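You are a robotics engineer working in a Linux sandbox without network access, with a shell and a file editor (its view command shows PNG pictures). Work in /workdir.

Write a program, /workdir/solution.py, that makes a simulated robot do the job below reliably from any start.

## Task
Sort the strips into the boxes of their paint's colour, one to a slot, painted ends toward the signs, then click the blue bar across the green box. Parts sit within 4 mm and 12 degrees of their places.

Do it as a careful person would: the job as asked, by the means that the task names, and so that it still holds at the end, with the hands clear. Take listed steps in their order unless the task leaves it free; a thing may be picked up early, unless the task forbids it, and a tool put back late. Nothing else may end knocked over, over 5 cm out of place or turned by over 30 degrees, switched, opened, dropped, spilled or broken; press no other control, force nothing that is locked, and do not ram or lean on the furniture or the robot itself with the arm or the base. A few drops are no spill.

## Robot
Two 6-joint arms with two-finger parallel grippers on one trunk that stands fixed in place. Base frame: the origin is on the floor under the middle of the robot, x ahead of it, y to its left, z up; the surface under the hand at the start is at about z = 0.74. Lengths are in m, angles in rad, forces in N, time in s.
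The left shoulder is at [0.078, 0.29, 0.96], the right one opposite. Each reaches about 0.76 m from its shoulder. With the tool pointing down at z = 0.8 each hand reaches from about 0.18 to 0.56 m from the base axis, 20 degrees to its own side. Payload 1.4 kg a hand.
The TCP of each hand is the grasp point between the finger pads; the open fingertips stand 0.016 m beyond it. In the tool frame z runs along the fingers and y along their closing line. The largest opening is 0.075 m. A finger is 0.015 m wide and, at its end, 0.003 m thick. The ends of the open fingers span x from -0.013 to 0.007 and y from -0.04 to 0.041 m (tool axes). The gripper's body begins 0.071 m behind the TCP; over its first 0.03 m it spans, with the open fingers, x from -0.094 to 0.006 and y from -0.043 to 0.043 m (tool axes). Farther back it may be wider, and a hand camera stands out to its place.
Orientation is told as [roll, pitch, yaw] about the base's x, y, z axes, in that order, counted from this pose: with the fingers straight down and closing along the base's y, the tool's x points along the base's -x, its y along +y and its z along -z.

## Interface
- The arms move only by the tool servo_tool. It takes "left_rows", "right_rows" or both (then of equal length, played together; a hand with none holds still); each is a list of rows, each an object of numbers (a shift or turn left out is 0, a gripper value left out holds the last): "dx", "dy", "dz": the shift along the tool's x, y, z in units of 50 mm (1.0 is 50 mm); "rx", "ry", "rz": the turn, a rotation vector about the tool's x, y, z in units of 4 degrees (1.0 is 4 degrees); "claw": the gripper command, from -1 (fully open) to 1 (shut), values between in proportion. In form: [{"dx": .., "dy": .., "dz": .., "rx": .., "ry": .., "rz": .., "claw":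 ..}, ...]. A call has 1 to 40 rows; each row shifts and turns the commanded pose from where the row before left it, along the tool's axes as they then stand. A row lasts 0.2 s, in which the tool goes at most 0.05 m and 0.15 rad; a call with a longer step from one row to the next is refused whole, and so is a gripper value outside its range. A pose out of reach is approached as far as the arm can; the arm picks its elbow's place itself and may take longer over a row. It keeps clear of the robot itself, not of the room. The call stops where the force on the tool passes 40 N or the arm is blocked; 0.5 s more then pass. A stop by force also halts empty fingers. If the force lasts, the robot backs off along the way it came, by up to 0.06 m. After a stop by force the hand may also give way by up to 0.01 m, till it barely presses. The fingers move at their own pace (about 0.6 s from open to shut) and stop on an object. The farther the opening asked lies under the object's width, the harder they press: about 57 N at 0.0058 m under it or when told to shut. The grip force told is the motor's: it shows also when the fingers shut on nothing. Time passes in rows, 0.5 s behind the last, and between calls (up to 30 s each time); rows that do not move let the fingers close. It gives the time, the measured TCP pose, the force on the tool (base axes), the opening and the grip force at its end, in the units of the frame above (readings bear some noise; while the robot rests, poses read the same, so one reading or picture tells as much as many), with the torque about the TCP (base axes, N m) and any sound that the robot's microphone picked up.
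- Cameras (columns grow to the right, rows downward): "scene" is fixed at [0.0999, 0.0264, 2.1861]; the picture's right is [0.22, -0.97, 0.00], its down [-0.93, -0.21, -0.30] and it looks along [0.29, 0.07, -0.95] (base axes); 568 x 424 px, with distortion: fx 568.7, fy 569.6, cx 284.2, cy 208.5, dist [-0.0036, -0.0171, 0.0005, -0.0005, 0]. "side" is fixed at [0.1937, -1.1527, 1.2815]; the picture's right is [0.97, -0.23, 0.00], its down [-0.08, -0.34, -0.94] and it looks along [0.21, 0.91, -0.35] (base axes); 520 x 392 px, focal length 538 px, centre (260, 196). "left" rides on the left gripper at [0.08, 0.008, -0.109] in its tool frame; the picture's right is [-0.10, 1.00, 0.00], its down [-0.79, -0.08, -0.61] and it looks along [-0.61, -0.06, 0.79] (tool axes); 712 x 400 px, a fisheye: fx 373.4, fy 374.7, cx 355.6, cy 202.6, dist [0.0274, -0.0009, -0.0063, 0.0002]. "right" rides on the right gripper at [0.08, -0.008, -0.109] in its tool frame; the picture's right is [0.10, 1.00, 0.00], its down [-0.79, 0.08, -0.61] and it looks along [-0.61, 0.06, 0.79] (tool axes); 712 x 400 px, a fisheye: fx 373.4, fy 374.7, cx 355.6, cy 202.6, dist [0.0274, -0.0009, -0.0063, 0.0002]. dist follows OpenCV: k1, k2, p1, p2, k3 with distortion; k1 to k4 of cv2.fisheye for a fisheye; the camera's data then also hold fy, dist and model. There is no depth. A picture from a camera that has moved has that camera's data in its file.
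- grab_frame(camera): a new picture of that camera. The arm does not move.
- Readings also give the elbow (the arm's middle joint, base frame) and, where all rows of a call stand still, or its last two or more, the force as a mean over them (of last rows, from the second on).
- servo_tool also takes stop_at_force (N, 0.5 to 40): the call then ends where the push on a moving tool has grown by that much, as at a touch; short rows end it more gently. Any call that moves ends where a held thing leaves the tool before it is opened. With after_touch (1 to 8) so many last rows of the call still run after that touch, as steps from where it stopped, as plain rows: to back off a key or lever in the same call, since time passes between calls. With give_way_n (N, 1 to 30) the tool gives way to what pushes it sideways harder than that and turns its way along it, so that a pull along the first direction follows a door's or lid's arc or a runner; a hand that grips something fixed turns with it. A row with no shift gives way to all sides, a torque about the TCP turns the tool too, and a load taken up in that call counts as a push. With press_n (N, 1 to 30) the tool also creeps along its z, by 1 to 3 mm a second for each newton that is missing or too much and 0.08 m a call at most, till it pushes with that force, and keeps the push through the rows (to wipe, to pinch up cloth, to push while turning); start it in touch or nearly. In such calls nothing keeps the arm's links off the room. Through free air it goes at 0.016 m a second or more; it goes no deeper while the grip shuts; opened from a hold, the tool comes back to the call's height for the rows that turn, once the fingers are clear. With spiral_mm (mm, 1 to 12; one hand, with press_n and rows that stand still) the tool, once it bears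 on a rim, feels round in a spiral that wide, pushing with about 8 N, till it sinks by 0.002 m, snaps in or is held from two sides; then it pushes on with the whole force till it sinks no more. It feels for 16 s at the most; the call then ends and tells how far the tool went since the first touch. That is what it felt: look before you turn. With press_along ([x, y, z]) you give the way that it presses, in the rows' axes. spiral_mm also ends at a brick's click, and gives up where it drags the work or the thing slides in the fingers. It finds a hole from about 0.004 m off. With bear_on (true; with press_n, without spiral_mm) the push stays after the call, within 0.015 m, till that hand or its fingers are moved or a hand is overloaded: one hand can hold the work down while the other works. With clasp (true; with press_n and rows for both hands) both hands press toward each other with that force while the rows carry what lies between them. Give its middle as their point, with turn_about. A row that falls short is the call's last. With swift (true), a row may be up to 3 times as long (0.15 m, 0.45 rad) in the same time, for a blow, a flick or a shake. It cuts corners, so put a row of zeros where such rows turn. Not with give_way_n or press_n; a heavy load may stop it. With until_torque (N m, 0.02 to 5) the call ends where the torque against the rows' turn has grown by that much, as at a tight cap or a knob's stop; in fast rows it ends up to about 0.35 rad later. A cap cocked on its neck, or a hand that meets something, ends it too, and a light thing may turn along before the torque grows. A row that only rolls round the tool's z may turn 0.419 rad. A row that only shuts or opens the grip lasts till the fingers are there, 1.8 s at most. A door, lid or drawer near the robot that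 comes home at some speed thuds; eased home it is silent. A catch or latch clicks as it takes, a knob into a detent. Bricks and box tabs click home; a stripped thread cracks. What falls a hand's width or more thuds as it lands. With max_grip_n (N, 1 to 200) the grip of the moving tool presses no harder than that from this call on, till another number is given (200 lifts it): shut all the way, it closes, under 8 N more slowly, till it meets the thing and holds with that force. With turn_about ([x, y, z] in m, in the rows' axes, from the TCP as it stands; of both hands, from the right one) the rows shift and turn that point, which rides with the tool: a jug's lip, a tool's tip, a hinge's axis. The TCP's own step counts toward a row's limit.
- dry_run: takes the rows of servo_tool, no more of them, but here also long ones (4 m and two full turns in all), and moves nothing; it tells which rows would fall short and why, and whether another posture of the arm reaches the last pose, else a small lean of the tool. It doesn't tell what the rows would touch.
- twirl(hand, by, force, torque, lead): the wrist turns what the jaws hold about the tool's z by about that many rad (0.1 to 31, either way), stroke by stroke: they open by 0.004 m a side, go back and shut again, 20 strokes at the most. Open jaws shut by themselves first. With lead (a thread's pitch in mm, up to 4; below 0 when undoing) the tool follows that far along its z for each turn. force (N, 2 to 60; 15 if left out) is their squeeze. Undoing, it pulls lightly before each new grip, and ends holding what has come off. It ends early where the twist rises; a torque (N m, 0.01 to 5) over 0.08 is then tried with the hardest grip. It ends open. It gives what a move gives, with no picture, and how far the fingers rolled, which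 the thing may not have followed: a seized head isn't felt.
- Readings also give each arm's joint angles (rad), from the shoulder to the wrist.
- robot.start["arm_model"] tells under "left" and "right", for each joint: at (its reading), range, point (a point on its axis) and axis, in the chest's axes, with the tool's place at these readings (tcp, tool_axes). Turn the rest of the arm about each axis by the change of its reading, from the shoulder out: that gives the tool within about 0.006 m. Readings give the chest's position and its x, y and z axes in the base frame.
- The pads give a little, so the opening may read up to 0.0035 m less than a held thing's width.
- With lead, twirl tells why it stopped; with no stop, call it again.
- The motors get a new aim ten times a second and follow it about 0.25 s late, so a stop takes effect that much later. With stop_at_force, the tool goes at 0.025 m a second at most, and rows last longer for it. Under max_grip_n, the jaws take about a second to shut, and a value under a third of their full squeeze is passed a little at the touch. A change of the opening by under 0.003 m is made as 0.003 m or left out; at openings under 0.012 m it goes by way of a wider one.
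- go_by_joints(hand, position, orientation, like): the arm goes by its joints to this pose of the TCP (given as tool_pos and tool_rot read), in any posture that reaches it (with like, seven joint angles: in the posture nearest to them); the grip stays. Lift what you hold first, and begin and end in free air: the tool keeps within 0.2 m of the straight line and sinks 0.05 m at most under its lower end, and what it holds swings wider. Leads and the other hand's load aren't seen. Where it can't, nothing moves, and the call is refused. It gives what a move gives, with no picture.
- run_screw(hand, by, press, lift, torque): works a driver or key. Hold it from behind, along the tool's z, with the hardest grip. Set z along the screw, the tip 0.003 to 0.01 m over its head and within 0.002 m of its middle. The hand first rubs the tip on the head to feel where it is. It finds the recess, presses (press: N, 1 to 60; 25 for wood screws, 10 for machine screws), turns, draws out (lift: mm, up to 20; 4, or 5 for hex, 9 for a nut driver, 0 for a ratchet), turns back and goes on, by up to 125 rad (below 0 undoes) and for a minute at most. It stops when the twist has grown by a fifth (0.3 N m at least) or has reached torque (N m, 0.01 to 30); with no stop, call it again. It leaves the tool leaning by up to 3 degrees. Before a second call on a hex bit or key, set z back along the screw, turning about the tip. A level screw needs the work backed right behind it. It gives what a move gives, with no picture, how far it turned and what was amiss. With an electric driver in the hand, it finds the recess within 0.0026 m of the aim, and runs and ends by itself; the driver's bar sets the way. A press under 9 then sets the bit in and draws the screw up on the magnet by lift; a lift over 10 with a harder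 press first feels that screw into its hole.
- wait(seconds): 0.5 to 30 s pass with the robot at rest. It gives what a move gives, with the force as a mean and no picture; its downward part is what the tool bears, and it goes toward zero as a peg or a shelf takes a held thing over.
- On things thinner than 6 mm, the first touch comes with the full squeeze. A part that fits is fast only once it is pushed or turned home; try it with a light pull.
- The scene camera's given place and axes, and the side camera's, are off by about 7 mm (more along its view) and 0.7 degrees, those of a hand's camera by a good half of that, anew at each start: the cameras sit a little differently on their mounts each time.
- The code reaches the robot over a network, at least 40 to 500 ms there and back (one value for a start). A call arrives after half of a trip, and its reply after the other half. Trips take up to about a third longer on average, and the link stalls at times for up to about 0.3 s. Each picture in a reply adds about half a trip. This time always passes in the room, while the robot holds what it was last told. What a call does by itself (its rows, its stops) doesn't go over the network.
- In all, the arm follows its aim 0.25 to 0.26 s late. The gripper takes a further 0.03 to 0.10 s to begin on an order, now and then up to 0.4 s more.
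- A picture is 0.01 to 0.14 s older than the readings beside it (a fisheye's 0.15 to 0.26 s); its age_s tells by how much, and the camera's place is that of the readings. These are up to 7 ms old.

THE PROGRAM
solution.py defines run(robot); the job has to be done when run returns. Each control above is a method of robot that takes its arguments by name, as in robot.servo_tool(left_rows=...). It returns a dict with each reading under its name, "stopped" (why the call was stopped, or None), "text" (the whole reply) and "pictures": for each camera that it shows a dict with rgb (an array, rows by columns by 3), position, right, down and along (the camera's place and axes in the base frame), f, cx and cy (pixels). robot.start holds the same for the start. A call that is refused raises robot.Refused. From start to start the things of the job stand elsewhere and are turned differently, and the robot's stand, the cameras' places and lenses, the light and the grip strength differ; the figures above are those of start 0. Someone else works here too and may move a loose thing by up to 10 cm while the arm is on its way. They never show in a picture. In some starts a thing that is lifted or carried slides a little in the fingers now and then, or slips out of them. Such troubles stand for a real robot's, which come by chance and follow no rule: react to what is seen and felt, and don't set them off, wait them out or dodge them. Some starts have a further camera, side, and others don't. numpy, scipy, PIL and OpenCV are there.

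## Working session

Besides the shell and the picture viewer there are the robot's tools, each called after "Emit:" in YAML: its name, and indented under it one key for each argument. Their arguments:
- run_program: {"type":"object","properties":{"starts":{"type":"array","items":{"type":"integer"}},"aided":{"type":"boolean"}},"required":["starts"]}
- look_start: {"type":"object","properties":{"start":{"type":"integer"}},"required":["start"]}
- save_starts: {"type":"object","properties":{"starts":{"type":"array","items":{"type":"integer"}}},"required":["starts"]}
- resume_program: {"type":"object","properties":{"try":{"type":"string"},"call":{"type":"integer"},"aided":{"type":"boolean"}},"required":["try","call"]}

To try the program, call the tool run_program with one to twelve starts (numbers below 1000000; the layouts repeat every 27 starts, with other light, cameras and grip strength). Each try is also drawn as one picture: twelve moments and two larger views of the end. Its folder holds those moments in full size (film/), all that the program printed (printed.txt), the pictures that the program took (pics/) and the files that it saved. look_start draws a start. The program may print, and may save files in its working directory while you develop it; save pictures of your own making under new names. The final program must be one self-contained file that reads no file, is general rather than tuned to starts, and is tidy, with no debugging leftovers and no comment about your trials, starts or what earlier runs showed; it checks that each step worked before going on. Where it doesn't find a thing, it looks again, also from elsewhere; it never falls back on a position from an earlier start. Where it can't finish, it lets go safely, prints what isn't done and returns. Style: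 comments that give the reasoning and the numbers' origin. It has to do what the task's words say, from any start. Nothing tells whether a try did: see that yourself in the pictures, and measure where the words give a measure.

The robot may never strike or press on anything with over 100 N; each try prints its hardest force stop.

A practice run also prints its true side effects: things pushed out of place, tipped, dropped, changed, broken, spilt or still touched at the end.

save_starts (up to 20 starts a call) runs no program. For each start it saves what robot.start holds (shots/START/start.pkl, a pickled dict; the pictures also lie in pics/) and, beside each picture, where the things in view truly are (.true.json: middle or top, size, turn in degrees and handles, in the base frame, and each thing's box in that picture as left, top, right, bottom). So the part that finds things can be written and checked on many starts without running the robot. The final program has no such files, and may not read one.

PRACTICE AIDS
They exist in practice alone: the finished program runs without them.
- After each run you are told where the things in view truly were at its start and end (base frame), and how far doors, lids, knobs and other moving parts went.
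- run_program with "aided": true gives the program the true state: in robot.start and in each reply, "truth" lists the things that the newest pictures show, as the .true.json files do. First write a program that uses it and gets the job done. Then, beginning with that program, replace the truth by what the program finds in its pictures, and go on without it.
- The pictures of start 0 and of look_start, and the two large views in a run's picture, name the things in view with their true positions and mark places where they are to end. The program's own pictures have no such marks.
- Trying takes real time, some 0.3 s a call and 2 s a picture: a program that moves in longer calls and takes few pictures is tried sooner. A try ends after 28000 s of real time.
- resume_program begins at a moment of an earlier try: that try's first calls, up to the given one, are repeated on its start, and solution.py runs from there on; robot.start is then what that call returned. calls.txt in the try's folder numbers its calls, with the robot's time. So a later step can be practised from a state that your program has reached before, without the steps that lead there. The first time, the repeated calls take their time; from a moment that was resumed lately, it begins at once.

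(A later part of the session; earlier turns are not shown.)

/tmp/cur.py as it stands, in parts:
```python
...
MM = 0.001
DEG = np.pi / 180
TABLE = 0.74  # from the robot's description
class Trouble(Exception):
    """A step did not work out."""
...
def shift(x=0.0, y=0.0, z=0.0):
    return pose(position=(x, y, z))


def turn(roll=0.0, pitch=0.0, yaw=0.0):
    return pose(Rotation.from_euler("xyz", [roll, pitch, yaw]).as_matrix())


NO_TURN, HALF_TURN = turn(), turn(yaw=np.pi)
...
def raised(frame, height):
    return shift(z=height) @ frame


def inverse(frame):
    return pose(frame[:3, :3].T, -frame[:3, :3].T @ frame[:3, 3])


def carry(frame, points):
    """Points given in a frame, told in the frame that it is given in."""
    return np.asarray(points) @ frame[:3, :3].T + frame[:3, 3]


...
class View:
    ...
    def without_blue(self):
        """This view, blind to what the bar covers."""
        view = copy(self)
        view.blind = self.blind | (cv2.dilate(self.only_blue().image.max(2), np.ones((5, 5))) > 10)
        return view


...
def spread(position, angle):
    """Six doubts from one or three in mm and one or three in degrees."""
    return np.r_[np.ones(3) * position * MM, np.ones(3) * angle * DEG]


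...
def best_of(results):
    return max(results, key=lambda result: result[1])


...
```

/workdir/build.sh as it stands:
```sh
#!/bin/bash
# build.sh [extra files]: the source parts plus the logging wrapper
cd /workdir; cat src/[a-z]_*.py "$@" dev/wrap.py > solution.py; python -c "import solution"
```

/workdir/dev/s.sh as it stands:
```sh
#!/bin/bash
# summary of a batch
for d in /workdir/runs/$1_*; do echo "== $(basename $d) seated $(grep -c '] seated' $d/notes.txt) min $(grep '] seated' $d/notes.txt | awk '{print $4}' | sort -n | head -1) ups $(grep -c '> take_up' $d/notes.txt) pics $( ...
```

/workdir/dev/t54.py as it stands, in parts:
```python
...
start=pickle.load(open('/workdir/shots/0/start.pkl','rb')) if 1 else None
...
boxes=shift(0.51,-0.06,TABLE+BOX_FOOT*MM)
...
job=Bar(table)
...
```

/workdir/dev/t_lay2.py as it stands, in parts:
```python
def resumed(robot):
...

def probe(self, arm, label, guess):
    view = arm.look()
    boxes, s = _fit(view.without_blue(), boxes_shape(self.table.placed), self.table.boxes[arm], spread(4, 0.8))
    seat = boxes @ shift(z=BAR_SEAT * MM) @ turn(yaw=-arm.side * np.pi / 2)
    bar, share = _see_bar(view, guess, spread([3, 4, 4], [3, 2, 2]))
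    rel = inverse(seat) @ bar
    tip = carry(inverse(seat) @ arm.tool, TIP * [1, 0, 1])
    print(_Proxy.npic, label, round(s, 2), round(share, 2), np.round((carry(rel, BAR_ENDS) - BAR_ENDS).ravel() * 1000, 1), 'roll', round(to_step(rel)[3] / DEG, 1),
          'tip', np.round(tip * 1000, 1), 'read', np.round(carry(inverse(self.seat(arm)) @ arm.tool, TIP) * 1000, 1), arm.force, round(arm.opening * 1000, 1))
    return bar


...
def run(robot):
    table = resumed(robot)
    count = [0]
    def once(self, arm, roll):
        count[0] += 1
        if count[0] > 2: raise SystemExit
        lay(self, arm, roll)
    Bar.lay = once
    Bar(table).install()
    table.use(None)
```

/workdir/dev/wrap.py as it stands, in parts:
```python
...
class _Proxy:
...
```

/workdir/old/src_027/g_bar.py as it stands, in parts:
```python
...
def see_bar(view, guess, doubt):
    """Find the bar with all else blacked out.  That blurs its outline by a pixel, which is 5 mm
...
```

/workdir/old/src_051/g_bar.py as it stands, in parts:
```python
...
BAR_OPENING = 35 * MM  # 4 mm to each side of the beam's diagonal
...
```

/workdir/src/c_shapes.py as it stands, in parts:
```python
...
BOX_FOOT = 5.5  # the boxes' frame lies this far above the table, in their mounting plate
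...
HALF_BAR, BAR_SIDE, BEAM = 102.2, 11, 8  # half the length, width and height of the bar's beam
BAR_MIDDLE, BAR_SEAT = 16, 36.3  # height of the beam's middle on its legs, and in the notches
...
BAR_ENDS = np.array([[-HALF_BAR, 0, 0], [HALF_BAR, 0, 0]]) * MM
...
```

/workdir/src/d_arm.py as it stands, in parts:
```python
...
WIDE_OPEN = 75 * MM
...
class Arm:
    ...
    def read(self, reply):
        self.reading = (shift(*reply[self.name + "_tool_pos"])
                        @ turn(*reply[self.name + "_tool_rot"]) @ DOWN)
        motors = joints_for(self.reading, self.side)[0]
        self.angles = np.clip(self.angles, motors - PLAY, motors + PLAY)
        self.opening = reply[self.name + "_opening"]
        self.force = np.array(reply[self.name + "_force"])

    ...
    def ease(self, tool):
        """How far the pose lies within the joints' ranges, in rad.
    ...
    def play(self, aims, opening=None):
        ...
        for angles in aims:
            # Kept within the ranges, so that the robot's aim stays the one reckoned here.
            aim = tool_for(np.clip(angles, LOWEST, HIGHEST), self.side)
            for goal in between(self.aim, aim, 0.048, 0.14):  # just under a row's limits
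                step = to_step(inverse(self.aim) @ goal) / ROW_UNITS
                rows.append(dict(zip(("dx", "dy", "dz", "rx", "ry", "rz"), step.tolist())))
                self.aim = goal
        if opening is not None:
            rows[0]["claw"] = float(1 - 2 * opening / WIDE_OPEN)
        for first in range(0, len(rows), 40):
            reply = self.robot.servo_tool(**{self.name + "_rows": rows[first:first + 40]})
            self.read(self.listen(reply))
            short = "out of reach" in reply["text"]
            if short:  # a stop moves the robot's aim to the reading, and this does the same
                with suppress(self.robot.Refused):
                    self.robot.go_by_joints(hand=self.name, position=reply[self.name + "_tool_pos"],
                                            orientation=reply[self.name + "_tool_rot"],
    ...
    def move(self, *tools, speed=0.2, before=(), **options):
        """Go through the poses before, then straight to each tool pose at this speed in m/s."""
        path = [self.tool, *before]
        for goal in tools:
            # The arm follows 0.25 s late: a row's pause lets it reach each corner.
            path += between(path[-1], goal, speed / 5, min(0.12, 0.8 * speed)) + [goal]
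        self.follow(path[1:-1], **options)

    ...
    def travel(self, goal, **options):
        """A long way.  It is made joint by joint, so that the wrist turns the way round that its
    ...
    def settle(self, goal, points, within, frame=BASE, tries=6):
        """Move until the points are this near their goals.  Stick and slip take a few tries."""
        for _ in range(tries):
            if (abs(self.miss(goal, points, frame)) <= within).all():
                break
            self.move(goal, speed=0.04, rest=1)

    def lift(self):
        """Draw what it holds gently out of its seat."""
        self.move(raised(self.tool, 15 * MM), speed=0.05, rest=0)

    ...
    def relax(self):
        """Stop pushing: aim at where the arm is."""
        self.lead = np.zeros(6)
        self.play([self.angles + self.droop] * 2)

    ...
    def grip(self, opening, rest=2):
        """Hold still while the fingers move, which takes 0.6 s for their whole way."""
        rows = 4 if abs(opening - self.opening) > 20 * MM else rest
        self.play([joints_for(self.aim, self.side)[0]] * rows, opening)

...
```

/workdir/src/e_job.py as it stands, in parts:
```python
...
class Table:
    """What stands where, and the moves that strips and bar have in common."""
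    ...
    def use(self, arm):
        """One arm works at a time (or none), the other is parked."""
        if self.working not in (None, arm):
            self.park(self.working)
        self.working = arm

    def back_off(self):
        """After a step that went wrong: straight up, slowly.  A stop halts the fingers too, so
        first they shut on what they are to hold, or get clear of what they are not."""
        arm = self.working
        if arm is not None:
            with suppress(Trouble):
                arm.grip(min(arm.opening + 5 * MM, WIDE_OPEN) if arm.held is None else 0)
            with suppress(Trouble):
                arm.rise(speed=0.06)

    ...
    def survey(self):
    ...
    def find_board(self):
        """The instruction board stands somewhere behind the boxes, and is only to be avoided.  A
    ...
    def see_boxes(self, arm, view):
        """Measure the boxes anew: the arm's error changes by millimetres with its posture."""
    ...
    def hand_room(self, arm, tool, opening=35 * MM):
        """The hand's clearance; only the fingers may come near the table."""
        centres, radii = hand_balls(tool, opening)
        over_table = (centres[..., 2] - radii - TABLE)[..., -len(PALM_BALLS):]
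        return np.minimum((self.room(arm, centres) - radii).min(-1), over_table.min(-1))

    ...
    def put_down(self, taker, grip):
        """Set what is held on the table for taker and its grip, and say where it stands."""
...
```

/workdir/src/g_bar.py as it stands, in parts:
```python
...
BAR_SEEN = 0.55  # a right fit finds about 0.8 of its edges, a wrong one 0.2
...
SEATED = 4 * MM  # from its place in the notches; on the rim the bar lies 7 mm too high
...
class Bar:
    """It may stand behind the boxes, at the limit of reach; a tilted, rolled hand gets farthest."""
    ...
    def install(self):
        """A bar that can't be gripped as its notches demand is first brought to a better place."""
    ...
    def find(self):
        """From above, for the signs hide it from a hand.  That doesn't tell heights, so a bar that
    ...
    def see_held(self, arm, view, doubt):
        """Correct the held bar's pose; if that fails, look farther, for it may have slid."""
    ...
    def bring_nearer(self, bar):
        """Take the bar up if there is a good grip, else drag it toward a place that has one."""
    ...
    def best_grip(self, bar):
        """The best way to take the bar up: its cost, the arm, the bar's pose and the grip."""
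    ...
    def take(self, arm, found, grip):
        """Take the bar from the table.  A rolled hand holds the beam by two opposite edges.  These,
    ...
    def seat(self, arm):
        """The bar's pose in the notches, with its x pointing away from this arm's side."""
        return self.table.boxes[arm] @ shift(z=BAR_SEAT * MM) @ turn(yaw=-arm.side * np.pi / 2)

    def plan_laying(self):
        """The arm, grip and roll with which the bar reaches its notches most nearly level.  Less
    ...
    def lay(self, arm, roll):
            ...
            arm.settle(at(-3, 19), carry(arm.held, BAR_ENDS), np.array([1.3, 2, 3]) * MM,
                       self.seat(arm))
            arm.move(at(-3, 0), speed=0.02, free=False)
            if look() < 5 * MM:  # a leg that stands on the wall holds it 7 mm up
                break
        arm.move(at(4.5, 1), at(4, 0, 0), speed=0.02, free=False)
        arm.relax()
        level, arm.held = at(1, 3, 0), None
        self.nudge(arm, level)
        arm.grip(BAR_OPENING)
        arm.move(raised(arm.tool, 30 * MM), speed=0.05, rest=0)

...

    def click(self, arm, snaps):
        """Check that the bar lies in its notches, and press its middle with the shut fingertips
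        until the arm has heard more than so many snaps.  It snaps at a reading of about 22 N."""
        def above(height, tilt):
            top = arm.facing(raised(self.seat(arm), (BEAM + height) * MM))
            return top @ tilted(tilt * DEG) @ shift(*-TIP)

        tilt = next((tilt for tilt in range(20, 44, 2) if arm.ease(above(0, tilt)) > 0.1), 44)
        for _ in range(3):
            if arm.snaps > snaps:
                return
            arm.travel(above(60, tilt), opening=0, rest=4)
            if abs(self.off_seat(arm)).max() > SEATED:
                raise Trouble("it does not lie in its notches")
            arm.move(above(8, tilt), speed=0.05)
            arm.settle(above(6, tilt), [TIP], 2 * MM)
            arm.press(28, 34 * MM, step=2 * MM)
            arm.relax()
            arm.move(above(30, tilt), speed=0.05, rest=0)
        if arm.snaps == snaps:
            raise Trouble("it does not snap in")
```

```bash
cd /workdir; python - <<'EOF'
p='src/g_bar.py'; s=open(p).read()
old=s[s.index('        self.nudge(arm, level)\n'):s.index('    def click(self')]
new='''        with suppress(Trouble):  # the look before the click has the last word
            self.nudge(arm, level)
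        arm.grip(BAR_OPENING)
        arm.move(raised(arm.tool, 30 * MM), speed=0.05, rest=0)

    def off_seat(self, arm):
        """How far the bar's ends lie from their places in the notches."""
        view, doubt = arm.look(), spread([1.5, 2, 3], [3, 1.5, 0.7])
        self.table.see_boxes(arm, view.without_blue())
        bar, share = best_of(see_bar(view, self.seat(arm), widen * doubt) for widen in (1, 2))
        if share < BAR_SEEN:
            raise Trouble("it does not lie across the green box")
        return carry(inverse(self.seat(arm)) @ bar, BAR_ENDS) - BAR_ENDS

    def nudge(self, arm, level):
        """The notches leave 1 mm to each side, so an end may land on the rim.  The loosened fingers
        then stroke the bar toward them, slowly and ever farther, until it drops in."""
        arm.grip(28 * MM)
        for stroke in (6, 7, 8, 9):  # mm, of which 3 go to the fingers' room and 2 to friction
            off = self.off_seat(arm)
            if abs(off).max() < SEATED:
                return
            across = -np.sign(off[off[:, 2].argmax(), 1]) * stroke * MM * self.seat(arm)[:3, 1]
            arm.move(shift(*across) @ level, speed=0.008, free=False)
            arm.move(level, speed=0.02, free=False)

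'''
s=s.replace(old,new); open(p,'w').write(s)
EOF
awk 'length>100' src/*.py
cat >> dev/t54.py <<'EOF'
for x in (0.51,0.56):
  for y in (-0.06,-0.01,0.04,0.09,0.14):
    for a in table.arms: table.boxes[a]=shift(x,y,TABLE+BOX_FOOT*MM)
    a,g,r=job.plan_laying(); print(x,y,a.name,round(r/DEG),g[:3,3]*1000)
EOF
(cd dev; python t54.py | tail -10)
python - <<'EOF'
s=open('/workdir/dev/t_lay2.py').read()
head=s[:s.index('def probe')]
body='''
def lay(self, arm, roll, err):
    def at(x, height, slope=5 * DEG, yaw=0):
        end = shift(-HALF_BAR * MM)
        return (self.seat(arm) @ shift(x * MM, 0, height * MM) @ end @ turn(roll, -slope, yaw)
                @ inverse(end) @ inverse(arm.held))

    def look():
        view = arm.look()
        self.see_held(arm, view, spread([2, 1, 1], [2, 1, 1]))
        self.table.see_boxes(arm, view.without_blue())
        return carry(inverse(self.seat(arm)) @ arm.tool @ arm.held, BAR_ENDS[0])[2]

    arm.travel(at(0, 45), rest=0)
    arm.move(at(-3, 30), speed=0.05)
    look()
    for _ in range(3):
        arm.move(raised(arm.tool, max(0, (at(-3, 20) - arm.tool)[2, 3])), at(-3, 22), speed=0.05)
        look()
        arm.move(at(-3, 19), speed=0.04)
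        arm.settle(at(-3, 19), carry(arm.held, BAR_ENDS), np.array([1.3, 2, 3]) * MM, self.seat(arm))
        arm.move(at(-3, 0), speed=0.02, free=False)
        if look() < 5 * MM:
            break
    arm.move(at(4.5, 1, yaw=err), at(4, 0, 0, err), speed=0.02, free=False)
    arm.relax()
    level, held, arm.held = at(1, 3, 0), arm.held, None
    print('\\nerr', round(err / DEG, 1), end=': ')
    try:
        self.nudge(arm, level)
    except Trouble as t:
        print(t, end=' ')
    return level, held


def run(robot):
    table = resumed(robot) if robot.start["time"] > 100 else Table(robot)
    if not table.boxes: table.survey()
    off_seat = Bar.off_seat
    def shown(self, arm):
        off = off_seat(self, arm)
        print(_Proxy.npic, np.round(off[:, 1:].ravel() * 1000).astype(int), end=' ')
        return off
    Bar.off_seat = shown
    def many(self, arm, roll):
        print(arm.name, round(roll / DEG), end='')
        for err in (1.3, -1.3, 2.4, -2.4, 0):
            level, held = lay(self, arm, roll, err * DEG)
            if err:
                arm.move(level @ inverse(held) @ shift(z=0) @ held, speed=0.02, free=False)
                arm.move(level @ held @ turn(-roll) @ shift(z=-3 * MM) @ turn(roll) @ inverse(held), speed=0.02, free=False)
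                arm.held = held; arm.grip(0); arm.lift()
        arm.grip(BAR_OPENING)
        arm.move(raised(arm.tool, 30 * MM), speed=0.05, rest=0)
    Bar.lay = many
    Bar(table).install(); print('installed')
    table.use(None)
'''
body=body.replace("                arm.move(level @ inverse(held) @ shift(z=0) @ held, speed=0.02, free=False)\n","").replace("level @ held @ turn(-roll) @ shift(z=-3 * MM) @ turn(roll) @ inverse(held)","raised(level, -3 * MM)")
body=body.replace("    def many(self, arm, roll):\n","    count = [0]\n    def many(self, arm, roll):\n        count[0] += 1\n        if count[0] > 2: raise SystemExit\n")
open('/workdir/dev/t_lay3.py','w').write(head+body)
EOF
./build.sh dev/t_lay3.py
```

```text
0.51 -0.06 left 0 [-45.2   0.   10.6]
0.51 -0.01 left 0 [-43.4   0.   11.1]
0.51 0.04 left 0 [-41.    0.   11.4]
0.51 0.09 left 0 [-41.    0.   11.4]
0.51 0.14 left 0 [-41.    0.   11.4]
0.56 -0.06 right 0 [-43.4   0.   11.1]
0.56 -0.01 left 0 [-60.2   0.   10.6]
0.56 0.04 left 0 [-45.2   0.   10.6]
0.56 0.09 left 0 [-41.    0.   11.4]
0.56 0.14 left 0 [-41.    0.   11.4]
```

Emit:
run_program:
  starts: [597,582,592]
  aided: true

```text
start 597: the program ran to its end; ended at 391 s after 211 calls; force stops 0; side effects: none; picture: runs/060_start597/film.png
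truly, at the start (base frame, m): yellow-tipped strip middle [0.533, 0.373, 0.766], turned -103.0 degrees; green-tipped strip middle [0.528, 0.351, 0.766], turned -103.0 degrees; green-tipped strip middle [0.523, 0.33, 0.766], turned 77.0 degrees; yellow-tipped strip middle [0.518, 0.308, 0.766], turned -103.0 degrees; green-tipped strip middle [0.513, 0.287, 0.766], turned -103.0 degrees; yellow-tipped strip middle [0.508, 0.265, 0.766], turned 77.0 degrees; yellow-tipped strip middle [0.503, 0.244, 0.766], turned -103.0 degrees; green-tipped strip middle [0.498, 0.223, 0.766], turned -103.0 degrees; green-tipped strip middle [0.491, -0.346, 0.766], turned -101.0 degrees; red-tipped strip middle [0.487, -0.368, 0.766], turned 79.0 degrees; green-tipped strip middle [0.483, -0.389, 0.766], turned -101.0 degrees; green-tipped strip middle [0.479, -0.411, 0.766], turned -101.0 degrees; red-tipped strip middle [0.474, -0.432, 0.766], turned -101.0 degrees; red-tipped strip middle [0.47, -0.454, 0.766], turned -101.0 degrees; green-tipped strip middle [0.466, -0.476, 0.766], turned 79.0 degrees; red-tipped strip middle [0.462, -0.497, 0.766], turned -101.0 degrees
truly, at the end (base frame, m): yellow-tipped strip middle [0.533, 0.373, 0.766], turned -103.0 degrees; green-tipped strip middle [0.528, 0.351, 0.766], turned -103.0 degrees; green-tipped strip middle [0.523, 0.33, 0.766], turned 77.0 degrees; yellow-tipped strip middle [0.518, 0.308, 0.766], turned -103.0 degrees; green-tipped strip middle [0.513, 0.287, 0.766], turned -103.0 degrees; yellow-tipped strip middle [0.508, 0.265, 0.766], turned 77.0 degrees; yellow-tipped strip middle [0.503, 0.244, 0.766], turned -103.0 degrees; green-tipped strip middle [0.498, 0.223, 0.766], turned -103.0 degrees; green-tipped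 strip middle [0.491, -0.346, 0.766], turned -101.0 degrees; red-tipped strip middle [0.487, -0.368, 0.766], turned 79.0 degrees; green-tipped strip middle [0.483, -0.389, 0.766], turned -101.0 degrees; green-tipped strip middle [0.479, -0.411, 0.766], turned -101.0 degrees; red-tipped strip middle [0.474, -0.432, 0.766], turned -101.0 degrees; red-tipped strip middle [0.47, -0.454, 0.766], turned -101.0 degrees; green-tipped strip middle [0.466, -0.476, 0.766], turned 79.0 degrees; red-tipped strip middle [0.462, -0.497, 0.766], turned -101.0 degrees
left 0
err 1.3: 36 [ 0 -1  4  7] 37 [0 0 0 1] 
err -1.3: 41 [ 0 -1 -3  7] 42 [0 0 0 1] 
err 2.4: 46 [ 0 -1  9  8] 47 [0 0 0 1] 
err -2.4: 51 [ 0 -1 -7  7] 52 [0 0 0 1] 
err 0.0: 56 [0 0 0 1] 57 [1 0 1 0] installed

start 582: the program ran to its end; ended at 384 s after 207 calls; force stops 0; side effects: none; picture: runs/060_start582/film.png
truly, at the start (base frame, m): yellow-tipped strip middle [0.458, 0.401, 0.766], turned -73.0 degrees; green-tipped strip middle [0.464, 0.38, 0.766], turned -73.0 degrees; green-tipped strip middle [0.471, 0.359, 0.766], turned 107.0 degrees; yellow-tipped strip middle [0.477, 0.338, 0.766], turned -73.0 degrees; green-tipped strip middle [0.484, 0.317, 0.766], turned -73.0 degrees; yellow-tipped strip middle [0.491, 0.296, 0.766], turned 107.0 degrees; yellow-tipped strip middle [0.497, 0.275, 0.766], turned -73.0 degrees; green-tipped strip middle [0.504, 0.254, 0.766], turned -73.0 degrees; green-tipped strip middle [0.596, -0.348, 0.766], turned -113.0 degrees; red-tipped strip middle [0.588, -0.369, 0.766], turned 67.0 degrees; green-tipped strip middle [0.579, -0.389, 0.766], turned -113.0 degrees; green-tipped strip middle [0.571, -0.409, 0.766], turned -113.0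 degrees; red-tipped strip middle [0.562, -0.43, 0.766], turned -113.0 degrees; red-tipped strip middle [0.554, -0.45, 0.766], turned -113.0 degrees; green-tipped strip middle [0.545, -0.47, 0.766], turned 67.0 degrees; red-tipped strip middle [0.537, -0.49, 0.766], turned -113.0 degrees
truly, at the end (base frame, m): yellow-tipped strip middle [0.458, 0.401, 0.766], turned -73.0 degrees; green-tipped strip middle [0.464, 0.38, 0.766], turned -73.0 degrees; green-tipped strip middle [0.471, 0.359, 0.766], turned 107.0 degrees; yellow-tipped strip middle [0.477, 0.338, 0.766], turned -73.0 degrees; green-tipped strip middle [0.484, 0.317, 0.766], turned -73.0 degrees; yellow-tipped strip middle [0.491, 0.296, 0.766], turned 107.0 degrees; yellow-tipped strip middle [0.497, 0.275, 0.766], turned -73.0 degrees; green-tipped strip middle [0.504, 0.254, 0.766], turned -73.0 degrees; green-tipped strip middle [0.596, -0.348, 0.766], turned -113.0 degrees; red-tipped strip middle [0.588, -0.369, 0.766], turned 67.0 degrees; green-tipped strip middle [0.579, -0.389, 0.766], turned -113.0 degrees; green-tipped strip middle [0.571, -0.409, 0.766], turned -113.0 degrees; red-tipped strip middle [0.562, -0.43, 0.766], turned -113.0 degrees; red-tipped strip middle [0.554, -0.45, 0.766], turned -113.0 degrees; green-tipped strip middle [0.545, -0.47, 0.766], turned 67.0 degrees; red-tipped strip middle [0.537, -0.49, 0.766], turned -113.0 degrees
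right 0
err 1.3: 29 [ 0 -1  3  7] 30 [ 0  0 -1  1] 
err -1.3: 34 [ 1  6 -4  7] 35 [1 6 0 0] 36 [ 0  6 -1  0] 37 [0 5 0 0] 
err 2.4: 41 [ 0 -1  8  8] 42 [-1 -1  0  1] 
err -2.4: 46 [ 0 -1 -9  8] 47 [0 0 0 1] 
err 0.0: 51 [ 0  0 -1  1] 52 [ 0  0 -1  1] installed

start 592: the program ran to its end; ended at 299 s after 202 calls; force stops 0; side effects: none; picture: runs/060_start592/film.png
truly, at the start (base frame, m): yellow-tipped strip middle [0.551, 0.519, 0.766], turned -102.0 degrees; green-tipped strip middle [0.546, 0.497, 0.766], turned -102.0 degrees; green-tipped strip middle [0.541, 0.476, 0.766], turned 78.0 degrees; yellow-tipped strip middle [0.537, 0.454, 0.766], turned -102.0 degrees; green-tipped strip middle [0.532, 0.433, 0.766], turned -102.0 degrees; yellow-tipped strip middle [0.527, 0.411, 0.766], turned 78.0 degrees; yellow-tipped strip middle [0.522, 0.39, 0.766], turned -102.0 degrees; green-tipped strip middle [0.518, 0.368, 0.766], turned -102.0 degrees; green-tipped strip middle [0.537, -0.221, 0.766], turned -86.0 degrees; red-tipped strip middle [0.539, -0.243, 0.766], turned 94.0 degrees; green-tipped strip middle [0.54, -0.265, 0.766], turned -86.0 degrees; green-tipped strip middle [0.542, -0.287, 0.766], turned -86.0 degrees; red-tipped strip middle [0.543, -0.309, 0.766], turned -86.0 degrees; red-tipped strip middle [0.545, -0.331, 0.766], turned -86.0 degrees; green-tipped strip middle [0.546, -0.353, 0.766], turned 94.0 degrees; red-tipped strip middle [0.548, -0.375, 0.766], turned -86.0 degrees
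truly, at the end (base frame, m): yellow-tipped strip middle [0.551, 0.519, 0.766], turned -102.0 degrees; green-tipped strip middle [0.546, 0.497, 0.766], turned -102.0 degrees; green-tipped strip middle [0.541, 0.476, 0.766], turned 78.0 degrees; yellow-tipped strip middle [0.537, 0.454, 0.766], turned -102.0 degrees; green-tipped strip middle [0.532, 0.433, 0.766], turned -102.0 degrees; yellow-tipped strip middle [0.527, 0.411, 0.766], turned 78.0 degrees; yellow-tipped strip middle [0.522, 0.39, 0.766], turned -102.0 degrees; green-tipped strip middle [0.518, 0.368, 0.766], turned -102.0 degrees; green-tipped strip middle [0.537, -0.221, 0.766], turned -86.0 degrees; red-tipped strip middle [0.539, -0.243, 0.766], turned 94.0 degrees; green-tipped strip middle [0.54, -0.265, 0.766], turned -86.0 degrees; green-tipped strip middle [0.542, -0.287, 0.766], turned -86.0 degrees; red-tipped strip middle [0.543, -0.309, 0.766], turned -86.0 degrees; red-tipped strip middle [0.545, -0.331, 0.766], turned -86.0 degrees; green-tipped strip middle [0.546, -0.353, 0.766], turned 94.0 degrees; red-tipped strip middle [0.548, -0.375, 0.766], turned -86.0 degrees
left 0
err 1.3: 32 [ 0 -1  5  8] 33 [1 0 0 1] 
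err -1.3: 37 [0 0 0 1] 
err 2.4: 43 [ 0 -1  8  8] 44 [0 0 0 1] 
err -2.4: 48 [ 0 -2 -8  8] 49 [-1  0  0  1] 
err 0.0: 53 [0 0 0 1] 54 [1 0 1 0] installed
```

```bash
cd /workdir; grep -n -E '^\[(3[1-7]) ' runs/060_start582/notes.txt | grep -E 'bar:' | cut -c1-150; cat > dev/t_edge.py <<'EOF'


def run(robot):
    table = Table(robot); table.survey()
    job = Bar(table)
    x, y, yaw = ((0.198, -0.29, 103), (0.2, 0.12, 84))[table.boxes[table.arms[0]][1, 3] > 0]
    target = shift(x, y, TABLE + BAR_MIDDLE * MM) @ turn(yaw=yaw * DEG)
    cost, arm, target, grip = job.best_grip(target)
    table.find_board()
    for _ in range(6):
        try:
            job.bring_nearer(job.find())
        except Trouble:
            table.back_off()
        if table.holder: break
    table.put_down(arm, grip)
    bar = job.find()
    bar = max((bar, bar @ HALF_TURN), key=lambda b: min(arm.ease(b @ grip), 20 * table.hand_room(arm, b @ grip)))
    job.take(arm, bar, grip)
    job.see_held(arm, arm.look(), spread([4, 2, 2], [4, 2, 2]))
    free_place = Table.free_place
    Table.free_place = lambda *a: target
    try:
        table.put_down(arm, grip)
    except Trouble as t:
        print('placing', t); table.back_off()
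    Table.free_place = free_place
    print('set at pic', _Proxy.npic, cost)
    job.install(); print('installed')
    table.back_off(); table.use(None)
EOF
./build.sh dev/t_edge.py
```

```text
139:[31 222] bar:see_held 0.96 [-1.8  -0.03 -2.67  8.32 -3.3  -1.28] [518.23 -68.05 818.18]
141:[32 225] bar:see_held 0.94 [ 0.08 -0.03 -0.02  4.13 -0.67 -0.17] [517.62 -66.42 814.02]
143:[33 235] bar:see_held 0.92 [-0.33 -0.04  0.18 -3.32  2.91  0.54] [517.98 -66.82 793.37]
146:[34 242] bar:off_seat 0.86 [ -2.35  -1.37   4.15 -47.01 -45.12 -26.86] [519.47 -65.37 786.2 ]
147:[34 242] bar:off_seat 0.86 [  3.63  -1.65   6.52 -70.85  -2.27 -26.63] [519.79 -59.42 788.64]
149:[35 247] bar:off_seat 0.82 [ -1.95   0.36   0.93  -4.18 -11.52  -1.57] [517.71 -64.89 783.08]
150:[35 247] bar:off_seat 0.94 [ 4.69  0.37  2.82 -4.68 29.4  -2.71] [517.73 -58.28 785.05]
152:[36 252] bar:off_seat 0.76 [-3.36 -0.45  2.35  1.13 -2.08 -7.17] [518.25 -66.27 784.99]
153:[36 252] bar:off_seat 0.91 [ 5.21 -0.6   2.69  3.72 28.62 -1.73] [518.43 -57.71 785.42]
155:[37 257] bar:off_seat 0.77 [-3.36  0.2   2.52  1.17 -0.55 -3.76] [517.96 -66.52 784.81]
156:[37 257] bar:off_seat 0.95 [ 5.25  0.14  2.58 -2.2  28.33 -0.67] [518.06 -57.91 784.96]
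```

Emit:
run_program:
  starts: [597,593]
  aided: true

```text
start 597: the program ran to its end; ended at 92 s after 34 calls; force stops 0; side effects: none; picture: runs/061_start597/film.png
truly, at the start (base frame, m): yellow-tipped strip middle [0.533, 0.373, 0.766], turned -103.0 degrees; green-tipped strip middle [0.528, 0.351, 0.766], turned -103.0 degrees; green-tipped strip middle [0.523, 0.33, 0.766], turned 77.0 degrees; yellow-tipped strip middle [0.518, 0.308, 0.766], turned -103.0 degrees; green-tipped strip middle [0.513, 0.287, 0.766], turned -103.0 degrees; yellow-tipped strip middle [0.508, 0.265, 0.766], turned 77.0 degrees; yellow-tipped strip middle [0.503, 0.244, 0.766], turned -103.0 degrees; green-tipped strip middle [0.498, 0.223, 0.766], turned -103.0 degrees; green-tipped strip middle [0.491, -0.346, 0.766], turned -101.0 degrees; red-tipped strip middle [0.487, -0.368, 0.766], turned 79.0 degrees; green-tipped strip middle [0.483, -0.389, 0.766], turned -101.0 degrees; green-tipped strip middle [0.479, -0.411, 0.766], turned -101.0 degrees; red-tipped strip middle [0.474, -0.432, 0.766], turned -101.0 degrees; red-tipped strip middle [0.47, -0.454, 0.766], turned -101.0 degrees; green-tipped strip middle [0.466, -0.476, 0.766], turned 79.0 degrees; red-tipped strip middle [0.462, -0.497, 0.766], turned -101.0 degrees
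truly, at the end (base frame, m): yellow-tipped strip middle [0.533, 0.373, 0.766], turned -103.0 degrees; green-tipped strip middle [0.528, 0.351, 0.766], turned -103.0 degrees; green-tipped strip middle [0.523, 0.33, 0.766], turned 77.0 degrees; yellow-tipped strip middle [0.518, 0.308, 0.766], turned -103.0 degrees; green-tipped strip middle [0.513, 0.287, 0.766], turned -103.0 degrees; yellow-tipped strip middle [0.508, 0.265, 0.766], turned 77.0 degrees; yellow-tipped strip middle [0.503, 0.244, 0.766], turned -103.0 degrees; green-tipped strip middle [0.498, 0.223, 0.766], turned -103.0 degrees; green-tipped strip middle [0.491, -0.346, 0.766], turned -101.0 degrees; red-tipped strip middle [0.487, -0.368, 0.766], turned 79.0 degrees; green-tipped strip middle [0.483, -0.389, 0.766], turned -101.0 degrees; green-tipped strip middle [0.479, -0.411, 0.766], turned -101.0 degrees; red-tipped strip middle [0.474, -0.432, 0.766], turned -101.0 degrees; red-tipped strip middle [0.47, -0.454, 0.766], turned -101.0 degrees; green-tipped strip middle [0.466, -0.476, 0.766], turned 79.0 degrees; red-tipped strip middle [0.462, -0.497, 0.766], turned -101.0 degrees
Traceback (most recent call last):
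  File "solution.py", line 2147, in run
    p = _Proxy(robot); _run(p); p.grab_frame(camera='scene')
                       ~~~~^^^
  File "solution.py", line 2043, in run
    x, y, yaw = ((0.198, -0.29, 103), (0.2, 0.12, 84))[table.boxes[table.arms[0]][1, 3] > 0]
                ~~~~~~~~~~~~~~~~~~~~~~~~~~~~~~~~~~~~~~^^^^^^^^^^^^^^^^^^^^^^^^^^^^^^^^^^^^^^
TypeError: tuple indices must be integers or slices, not numpy.bool

start 593: the program ran to its end; ended at 82 s after 34 calls; force stops 0; side effects: none; picture: runs/061_start593/film.png
truly, at the start (base frame, m): yellow-tipped strip middle [0.454, 0.52, 0.766], turned -84.0 degrees; green-tipped strip middle [0.456, 0.498, 0.766], turned -84.0 degrees; green-tipped strip middle [0.458, 0.476, 0.766], turned 96.0 degrees; yellow-tipped strip middle [0.46, 0.454, 0.766], turned -84.0 degrees; green-tipped strip middle [0.463, 0.433, 0.766], turned -84.0 degrees; yellow-tipped strip middle [0.465, 0.411, 0.766], turned 96.0 degrees; yellow-tipped strip middle [0.467, 0.389, 0.766], turned -84.0 degrees; green-tipped strip middle [0.469, 0.367, 0.766], turned -84.0 degrees; green-tipped strip middle [0.477, -0.19, 0.766], turned -92.0 degrees; red-tipped strip middle [0.476, -0.212, 0.766], turned 88.0 degrees; green-tipped strip middle [0.475, -0.234, 0.766], turned -92.0 degrees; green-tipped strip middle [0.474, -0.256, 0.766], turned -92.0 degrees; red-tipped strip middle [0.474, -0.278, 0.766], turned -92.0 degrees; red-tipped strip middle [0.473, -0.3, 0.766], turned -92.0 degrees; green-tipped strip middle [0.472, -0.322, 0.766], turned 88.0 degrees; red-tipped strip middle [0.471, -0.344, 0.766], turned -92.0 degrees
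truly, at the end (base frame, m): yellow-tipped strip middle [0.454, 0.52, 0.766], turned -84.0 degrees; green-tipped strip middle [0.456, 0.498, 0.766], turned -84.0 degrees; green-tipped strip middle [0.458, 0.476, 0.766], turned 96.0 degrees; yellow-tipped strip middle [0.46, 0.454, 0.766], turned -84.0 degrees; green-tipped strip middle [0.463, 0.433, 0.766], turned -84.0 degrees; yellow-tipped strip middle [0.465, 0.411, 0.766], turned 96.0 degrees; yellow-tipped strip middle [0.467, 0.389, 0.766], turned -84.0 degrees; green-tipped strip middle [0.469, 0.367, 0.766], turned -84.0 degrees; green-tipped strip middle [0.477, -0.19, 0.766], turned -92.0 degrees; red-tipped strip middle [0.476, -0.212, 0.766], turned 88.0 degrees; green-tipped strip middle [0.475, -0.234, 0.766], turned -92.0 degrees; green-tipped strip middle [0.474, -0.256, 0.766], turned -92.0 degrees; red-tipped strip middle [0.474, -0.278, 0.766], turned -92.0 degrees; red-tipped strip middle [0.473, -0.3, 0.766], turned -92.0 degrees; green-tipped strip middle [0.472, -0.322, 0.766], turned 88.0 degrees; red-tipped strip middle [0.471, -0.344, 0.766], turned -92.0 degrees
Traceback (most recent call last):
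  File "solution.py", line 2147, in run
    p = _Proxy(robot); _run(p); p.grab_frame(camera='scene')
                       ~~~~^^^
  File "solution.py", line 2043, in run
    x, y, yaw = ((0.198, -0.29, 103), (0.2, 0.12, 84))[table.boxes[table.arms[0]][1, 3] > 0]
                ~~~~~~~~~~~~~~~~~~~~~~~~~~~~~~~~~~~~~~^^^^^^^^^^^^^^^^^^^^^^^^^^^^^^^^^^^^^^
TypeError: tuple indices must be integers or slices, not numpy.bool
```

```bash
cd /workdir; sed -i 's/\[table.boxes\[table.arms\[0\]\]\[1, 3\] > 0\]/[int(table.boxes[table.arms[0]][1, 3] > 0)]/' dev/t_edge.py; ./build.sh dev/t_edge.py
```

```text
(no output)
```

Emit:
run_program:
  starts: [597,593]
  aided: true

```text
start 597: the program ran to its end; ended at 398 s after 196 calls; force stops 0; side effects: none; picture: runs/062_start597/film.png
truly, at the start (base frame, m): yellow-tipped strip middle [0.533, 0.373, 0.766], turned -103.0 degrees; green-tipped strip middle [0.528, 0.351, 0.766], turned -103.0 degrees; green-tipped strip middle [0.523, 0.33, 0.766], turned 77.0 degrees; yellow-tipped strip middle [0.518, 0.308, 0.766], turned -103.0 degrees; green-tipped strip middle [0.513, 0.287, 0.766], turned -103.0 degrees; yellow-tipped strip middle [0.508, 0.265, 0.766], turned 77.0 degrees; yellow-tipped strip middle [0.503, 0.244, 0.766], turned -103.0 degrees; green-tipped strip middle [0.498, 0.223, 0.766], turned -103.0 degrees; green-tipped strip middle [0.491, -0.346, 0.766], turned -101.0 degrees; red-tipped strip middle [0.487, -0.368, 0.766], turned 79.0 degrees; green-tipped strip middle [0.483, -0.389, 0.766], turned -101.0 degrees; green-tipped strip middle [0.479, -0.411, 0.766], turned -101.0 degrees; red-tipped strip middle [0.474, -0.432, 0.766], turned -101.0 degrees; red-tipped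 strip middle [0.47, -0.454, 0.766], turned -101.0 degrees; green-tipped strip middle [0.466, -0.476, 0.766], turned 79.0 degrees; red-tipped strip middle [0.462, -0.497, 0.766], turned -101.0 degrees
truly, at the end (base frame, m): yellow-tipped strip middle [0.533, 0.373, 0.766], turned -103.0 degrees; green-tipped strip middle [0.528, 0.351, 0.766], turned -103.0 degrees; green-tipped strip middle [0.523, 0.33, 0.766], turned 77.0 degrees; yellow-tipped strip middle [0.518, 0.308, 0.766], turned -103.0 degrees; green-tipped strip middle [0.513, 0.287, 0.766], turned -103.0 degrees; yellow-tipped strip middle [0.508, 0.265, 0.766], turned 77.0 degrees; yellow-tipped strip middle [0.503, 0.244, 0.766], turned -103.0 degrees; green-tipped strip middle [0.498, 0.223, 0.766], turned -103.0 degrees; green-tipped strip middle [0.491, -0.346, 0.766], turned -101.0 degrees; red-tipped strip middle [0.487, -0.368, 0.766], turned 79.0 degrees; green-tipped strip middle [0.483, -0.389, 0.766], turned -101.0 degrees; green-tipped strip middle [0.479, -0.411, 0.766], turned -101.0 degrees; red-tipped strip middle [0.474, -0.432, 0.766], turned -101.0 degrees; red-tipped strip middle [0.47, -0.454, 0.766], turned -101.0 degrees; green-tipped strip middle [0.466, -0.476, 0.766], turned 79.0 degrees; red-tipped strip middle [0.462, -0.497, 0.766], turned -101.0 degrees
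set at pic 30 33.395392144576846
installed

start 593: the program ran to its end; ended at 221 s after 118 calls; force stops 0; side effects: none; picture: runs/062_start593/film.png
truly, at the start (base frame, m): yellow-tipped strip middle [0.454, 0.52, 0.766], turned -84.0 degrees; green-tipped strip middle [0.456, 0.498, 0.766], turned -84.0 degrees; green-tipped strip middle [0.458, 0.476, 0.766], turned 96.0 degrees; yellow-tipped strip middle [0.46, 0.454, 0.766], turned -84.0 degrees; green-tipped strip middle [0.463, 0.433, 0.766], turned -84.0 degrees; yellow-tipped strip middle [0.465, 0.411, 0.766], turned 96.0 degrees; yellow-tipped strip middle [0.467, 0.389, 0.766], turned -84.0 degrees; green-tipped strip middle [0.469, 0.367, 0.766], turned -84.0 degrees; green-tipped strip middle [0.477, -0.19, 0.766], turned -92.0 degrees; red-tipped strip middle [0.476, -0.212, 0.766], turned 88.0 degrees; green-tipped strip middle [0.475, -0.234, 0.766], turned -92.0 degrees; green-tipped strip middle [0.474, -0.256, 0.766], turned -92.0 degrees; red-tipped strip middle [0.474, -0.278, 0.766], turned -92.0 degrees; red-tipped strip middle [0.473, -0.3, 0.766], turned -92.0 degrees; green-tipped strip middle [0.472, -0.322, 0.766], turned 88.0 degrees; red-tipped strip middle [0.471, -0.344, 0.766], turned -92.0 degrees
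truly, at the end (base frame, m): yellow-tipped strip middle [0.454, 0.52, 0.766], turned -84.0 degrees; green-tipped strip middle [0.456, 0.498, 0.766], turned -84.0 degrees; green-tipped strip middle [0.458, 0.476, 0.766], turned 96.0 degrees; yellow-tipped strip middle [0.46, 0.454, 0.766], turned -84.0 degrees; green-tipped strip middle [0.463, 0.433, 0.766], turned -84.0 degrees; yellow-tipped strip middle [0.465, 0.411, 0.766], turned 96.0 degrees; yellow-tipped strip middle [0.467, 0.389, 0.766], turned -84.0 degrees; green-tipped strip middle [0.469, 0.367, 0.766], turned -84.0 degrees; green-tipped strip middle [0.477, -0.19, 0.766], turned -92.0 degrees; red-tipped strip middle [0.476, -0.212, 0.766], turned 88.0 degrees; green-tipped strip middle [0.475, -0.234, 0.766], turned -92.0 degrees; green-tipped strip middle [0.474, -0.256, 0.766], turned -92.0 degrees; red-tipped strip middle [0.474, -0.278, 0.766], turned -92.0 degrees; red-tipped strip middle [0.473, -0.3, 0.766], turned -92.0 degrees; green-tipped strip middle [0.472, -0.322, 0.766], turned 88.0 degrees; red-tipped strip middle [0.471, -0.344, 0.766], turned -92.0 degrees
placing the left arm was stopped
set at pic 28 29.406739082948405
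.py", line 996, in grip
    self.play([joints_for(self.aim, self.side)[0]] * rows, opening)
    ~~~~~~~~~^^^^^^^^^^^^^^^^^^^^^^^^^^^^^^^^^^^^^^^^^^^^^^^^^^^^^^
  File "solution.py", line 881, in play
    reply = self.robot.servo_tool(**{self.name + "_rows": rows[first:first + 40]})
  File "solution.py", line 2084, in g
    r = f(**k); d = dict(r)
    return self._answer()
           ~~~~~~~~~~~~^^
Refused: -1.1333333333333333 is not a number from -1 to 1
```

```bash
cd /workdir; dev/s.sh 062 30; grep -h 'spot blue' runs/062_*/notes.txt | cut -c1-80
```

```text
== 062_start593 seated 0 min  ups 0 pics ] 0 snap
[28 191] STOP None ["left hand out of reach, approached as far as the arm can: row 2 (row 2: the arm would meet the robo
[28 192] TROUBLE play the left arm was stopped
== 062_start597 seated 0 min  ups 0 pics [44 387] 1 snap
[32 246] TROUBLE look_from a thing lies out of sight
[18 89] spot blue [702. 365.] 54.0 0.76
[23 158] spot blue [273. -43.] 90.0 0.89
[18 99] spot blue [693. 209.] 88.0 0.66
[24 182] spot blue [285. 215.] 60.0 0.88
[32 246] spot blue [ 201. -289.] 102.0 0.84
[37 312] spot blue [ 327. -232.] 106.0 0.84
```

```bash
cd /workdir; python - <<'EOF'
p='src/d_arm.py'; s=open(p).read()
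old='rows[0]["claw"] = float(1 - 2 * opening / WIDE_OPEN)'
assert old in s; s=s.replace(old,'rows[0]["claw"] = float(max(-1, 1 - 2 * opening / WIDE_OPEN))'); open(p,'w').write(s)
p='src/e_job.py'; s=open(p).read()
old='arm.grip(min(arm.opening + 5 * MM, WIDE_OPEN) if arm.held is None else 0)'
assert old in s; s=s.replace(old,'arm.grip(arm.opening + 5 * MM if arm.held is None else 0)'); open(p,'w').write(s)
EOF
cat src/[a-z]_*.py > solution.py; python -c "import solution; print('ok')"; awk 'length>100' solution.py; diff old/final_058.py solution.py; cp solution.py old/final_063.py; cp -r src old/src_063
```

```text
ok
879c879
<             rows[0]["claw"] = float(1 - 2 * opening / WIDE_OPEN)
---
>             rows[0]["claw"] = float(max(-1, 1 - 2 * opening / WIDE_OPEN))
1046c1046
<                 arm.grip(min(arm.opening + 5 * MM, WIDE_OPEN) if arm.held is None else 0)
---
>                 arm.grip(arm.opening + 5 * MM if arm.held is None else 0)
1603a1604
> SEATED = 4 * MM  # from its place in the notches; on the rim the bar lies 7 mm too high
1710c1711,1712
<                 fits.append(self.see_fallen(bar, view.camera[:3, 3] - bar[:3, 3]))
---
>                 with suppress(Trouble):  # next to the robot's body no hand gets that look
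>                     fits.append(self.see_fallen(bar, view.camera[:3, 3] - bar[:3, 3]))
1933,1934c1935
<         wall, and is brought up against it.  The notches leave as little: a bar that has landed
<         on the rim drops into them when the loosened fingers stroke it from side to side.
---
>         wall, and is brought up against it.
1965,1967c1966,1967
<         arm.grip(28 * MM)  # with 3 mm to each side, strokes of 5.5 mm move it by 2.5 mm
<         across = self.seat(arm)[:3, 1] * 5.5 * MM
<         arm.move(shift(*across) @ level, shift(*-across) @ level, level, speed=0.02, free=False)
---
>         with suppress(Trouble):  # the look before the click has the last word
>             self.nudge(arm, level)
1970a1971,1991
>     def off_seat(self, arm):
>         """How far the bar's ends lie from their places in the notches."""
>         view, doubt = arm.look(), spread([1.5, 2, 3], [3, 1.5, 0.7])
>         self.table.see_boxes(arm, view.without_blue())
>         bar, share = best_of(see_bar(view, self.seat(arm), widen * doubt) for widen in (1, 2))
>         if share < BAR_SEEN:
>             raise Trouble("it does not lie across the green box")
>         return carry(inverse(self.seat(arm)) @ bar, BAR_ENDS) - BAR_ENDS
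> 
>     def nudge(self, arm, level):
>         """The notches leave 1 mm to each side, so an end may land on the rim.  The loosened fingers
>         then stroke the bar toward them, slowly and ever farther, until it drops in."""
>         arm.grip(28 * MM)
>         for stroke in (6, 7, 8, 9):  # mm, of which 3 go to the fingers' room and 2 to friction
>             off = self.off_seat(arm)
>             if abs(off).max() < SEATED:
>                 return
>             across = -np.sign(off[off[:, 2].argmax(), 1]) * stroke * MM * self.seat(arm)[:3, 1]
>             arm.move(shift(*across) @ level, speed=0.008, free=False)
>             arm.move(level, speed=0.02, free=False)
> 
1983,1987c2004
<             view = arm.look()
<             self.table.see_boxes(arm, view.without_blue())
<             bar, share = see_bar(view, self.seat(arm), spread([1.5, 2, 3], [3, 1.5, 0.7]))
<             off = carry(inverse(self.seat(arm)) @ bar, BAR_ENDS) - BAR_ENDS
<             if share < BAR_SEEN or abs(off).max() > 4 * MM:  # on the rim it lies 7 mm too high
---
>             if abs(self.off_seat(arm)).max() > SEATED:
```

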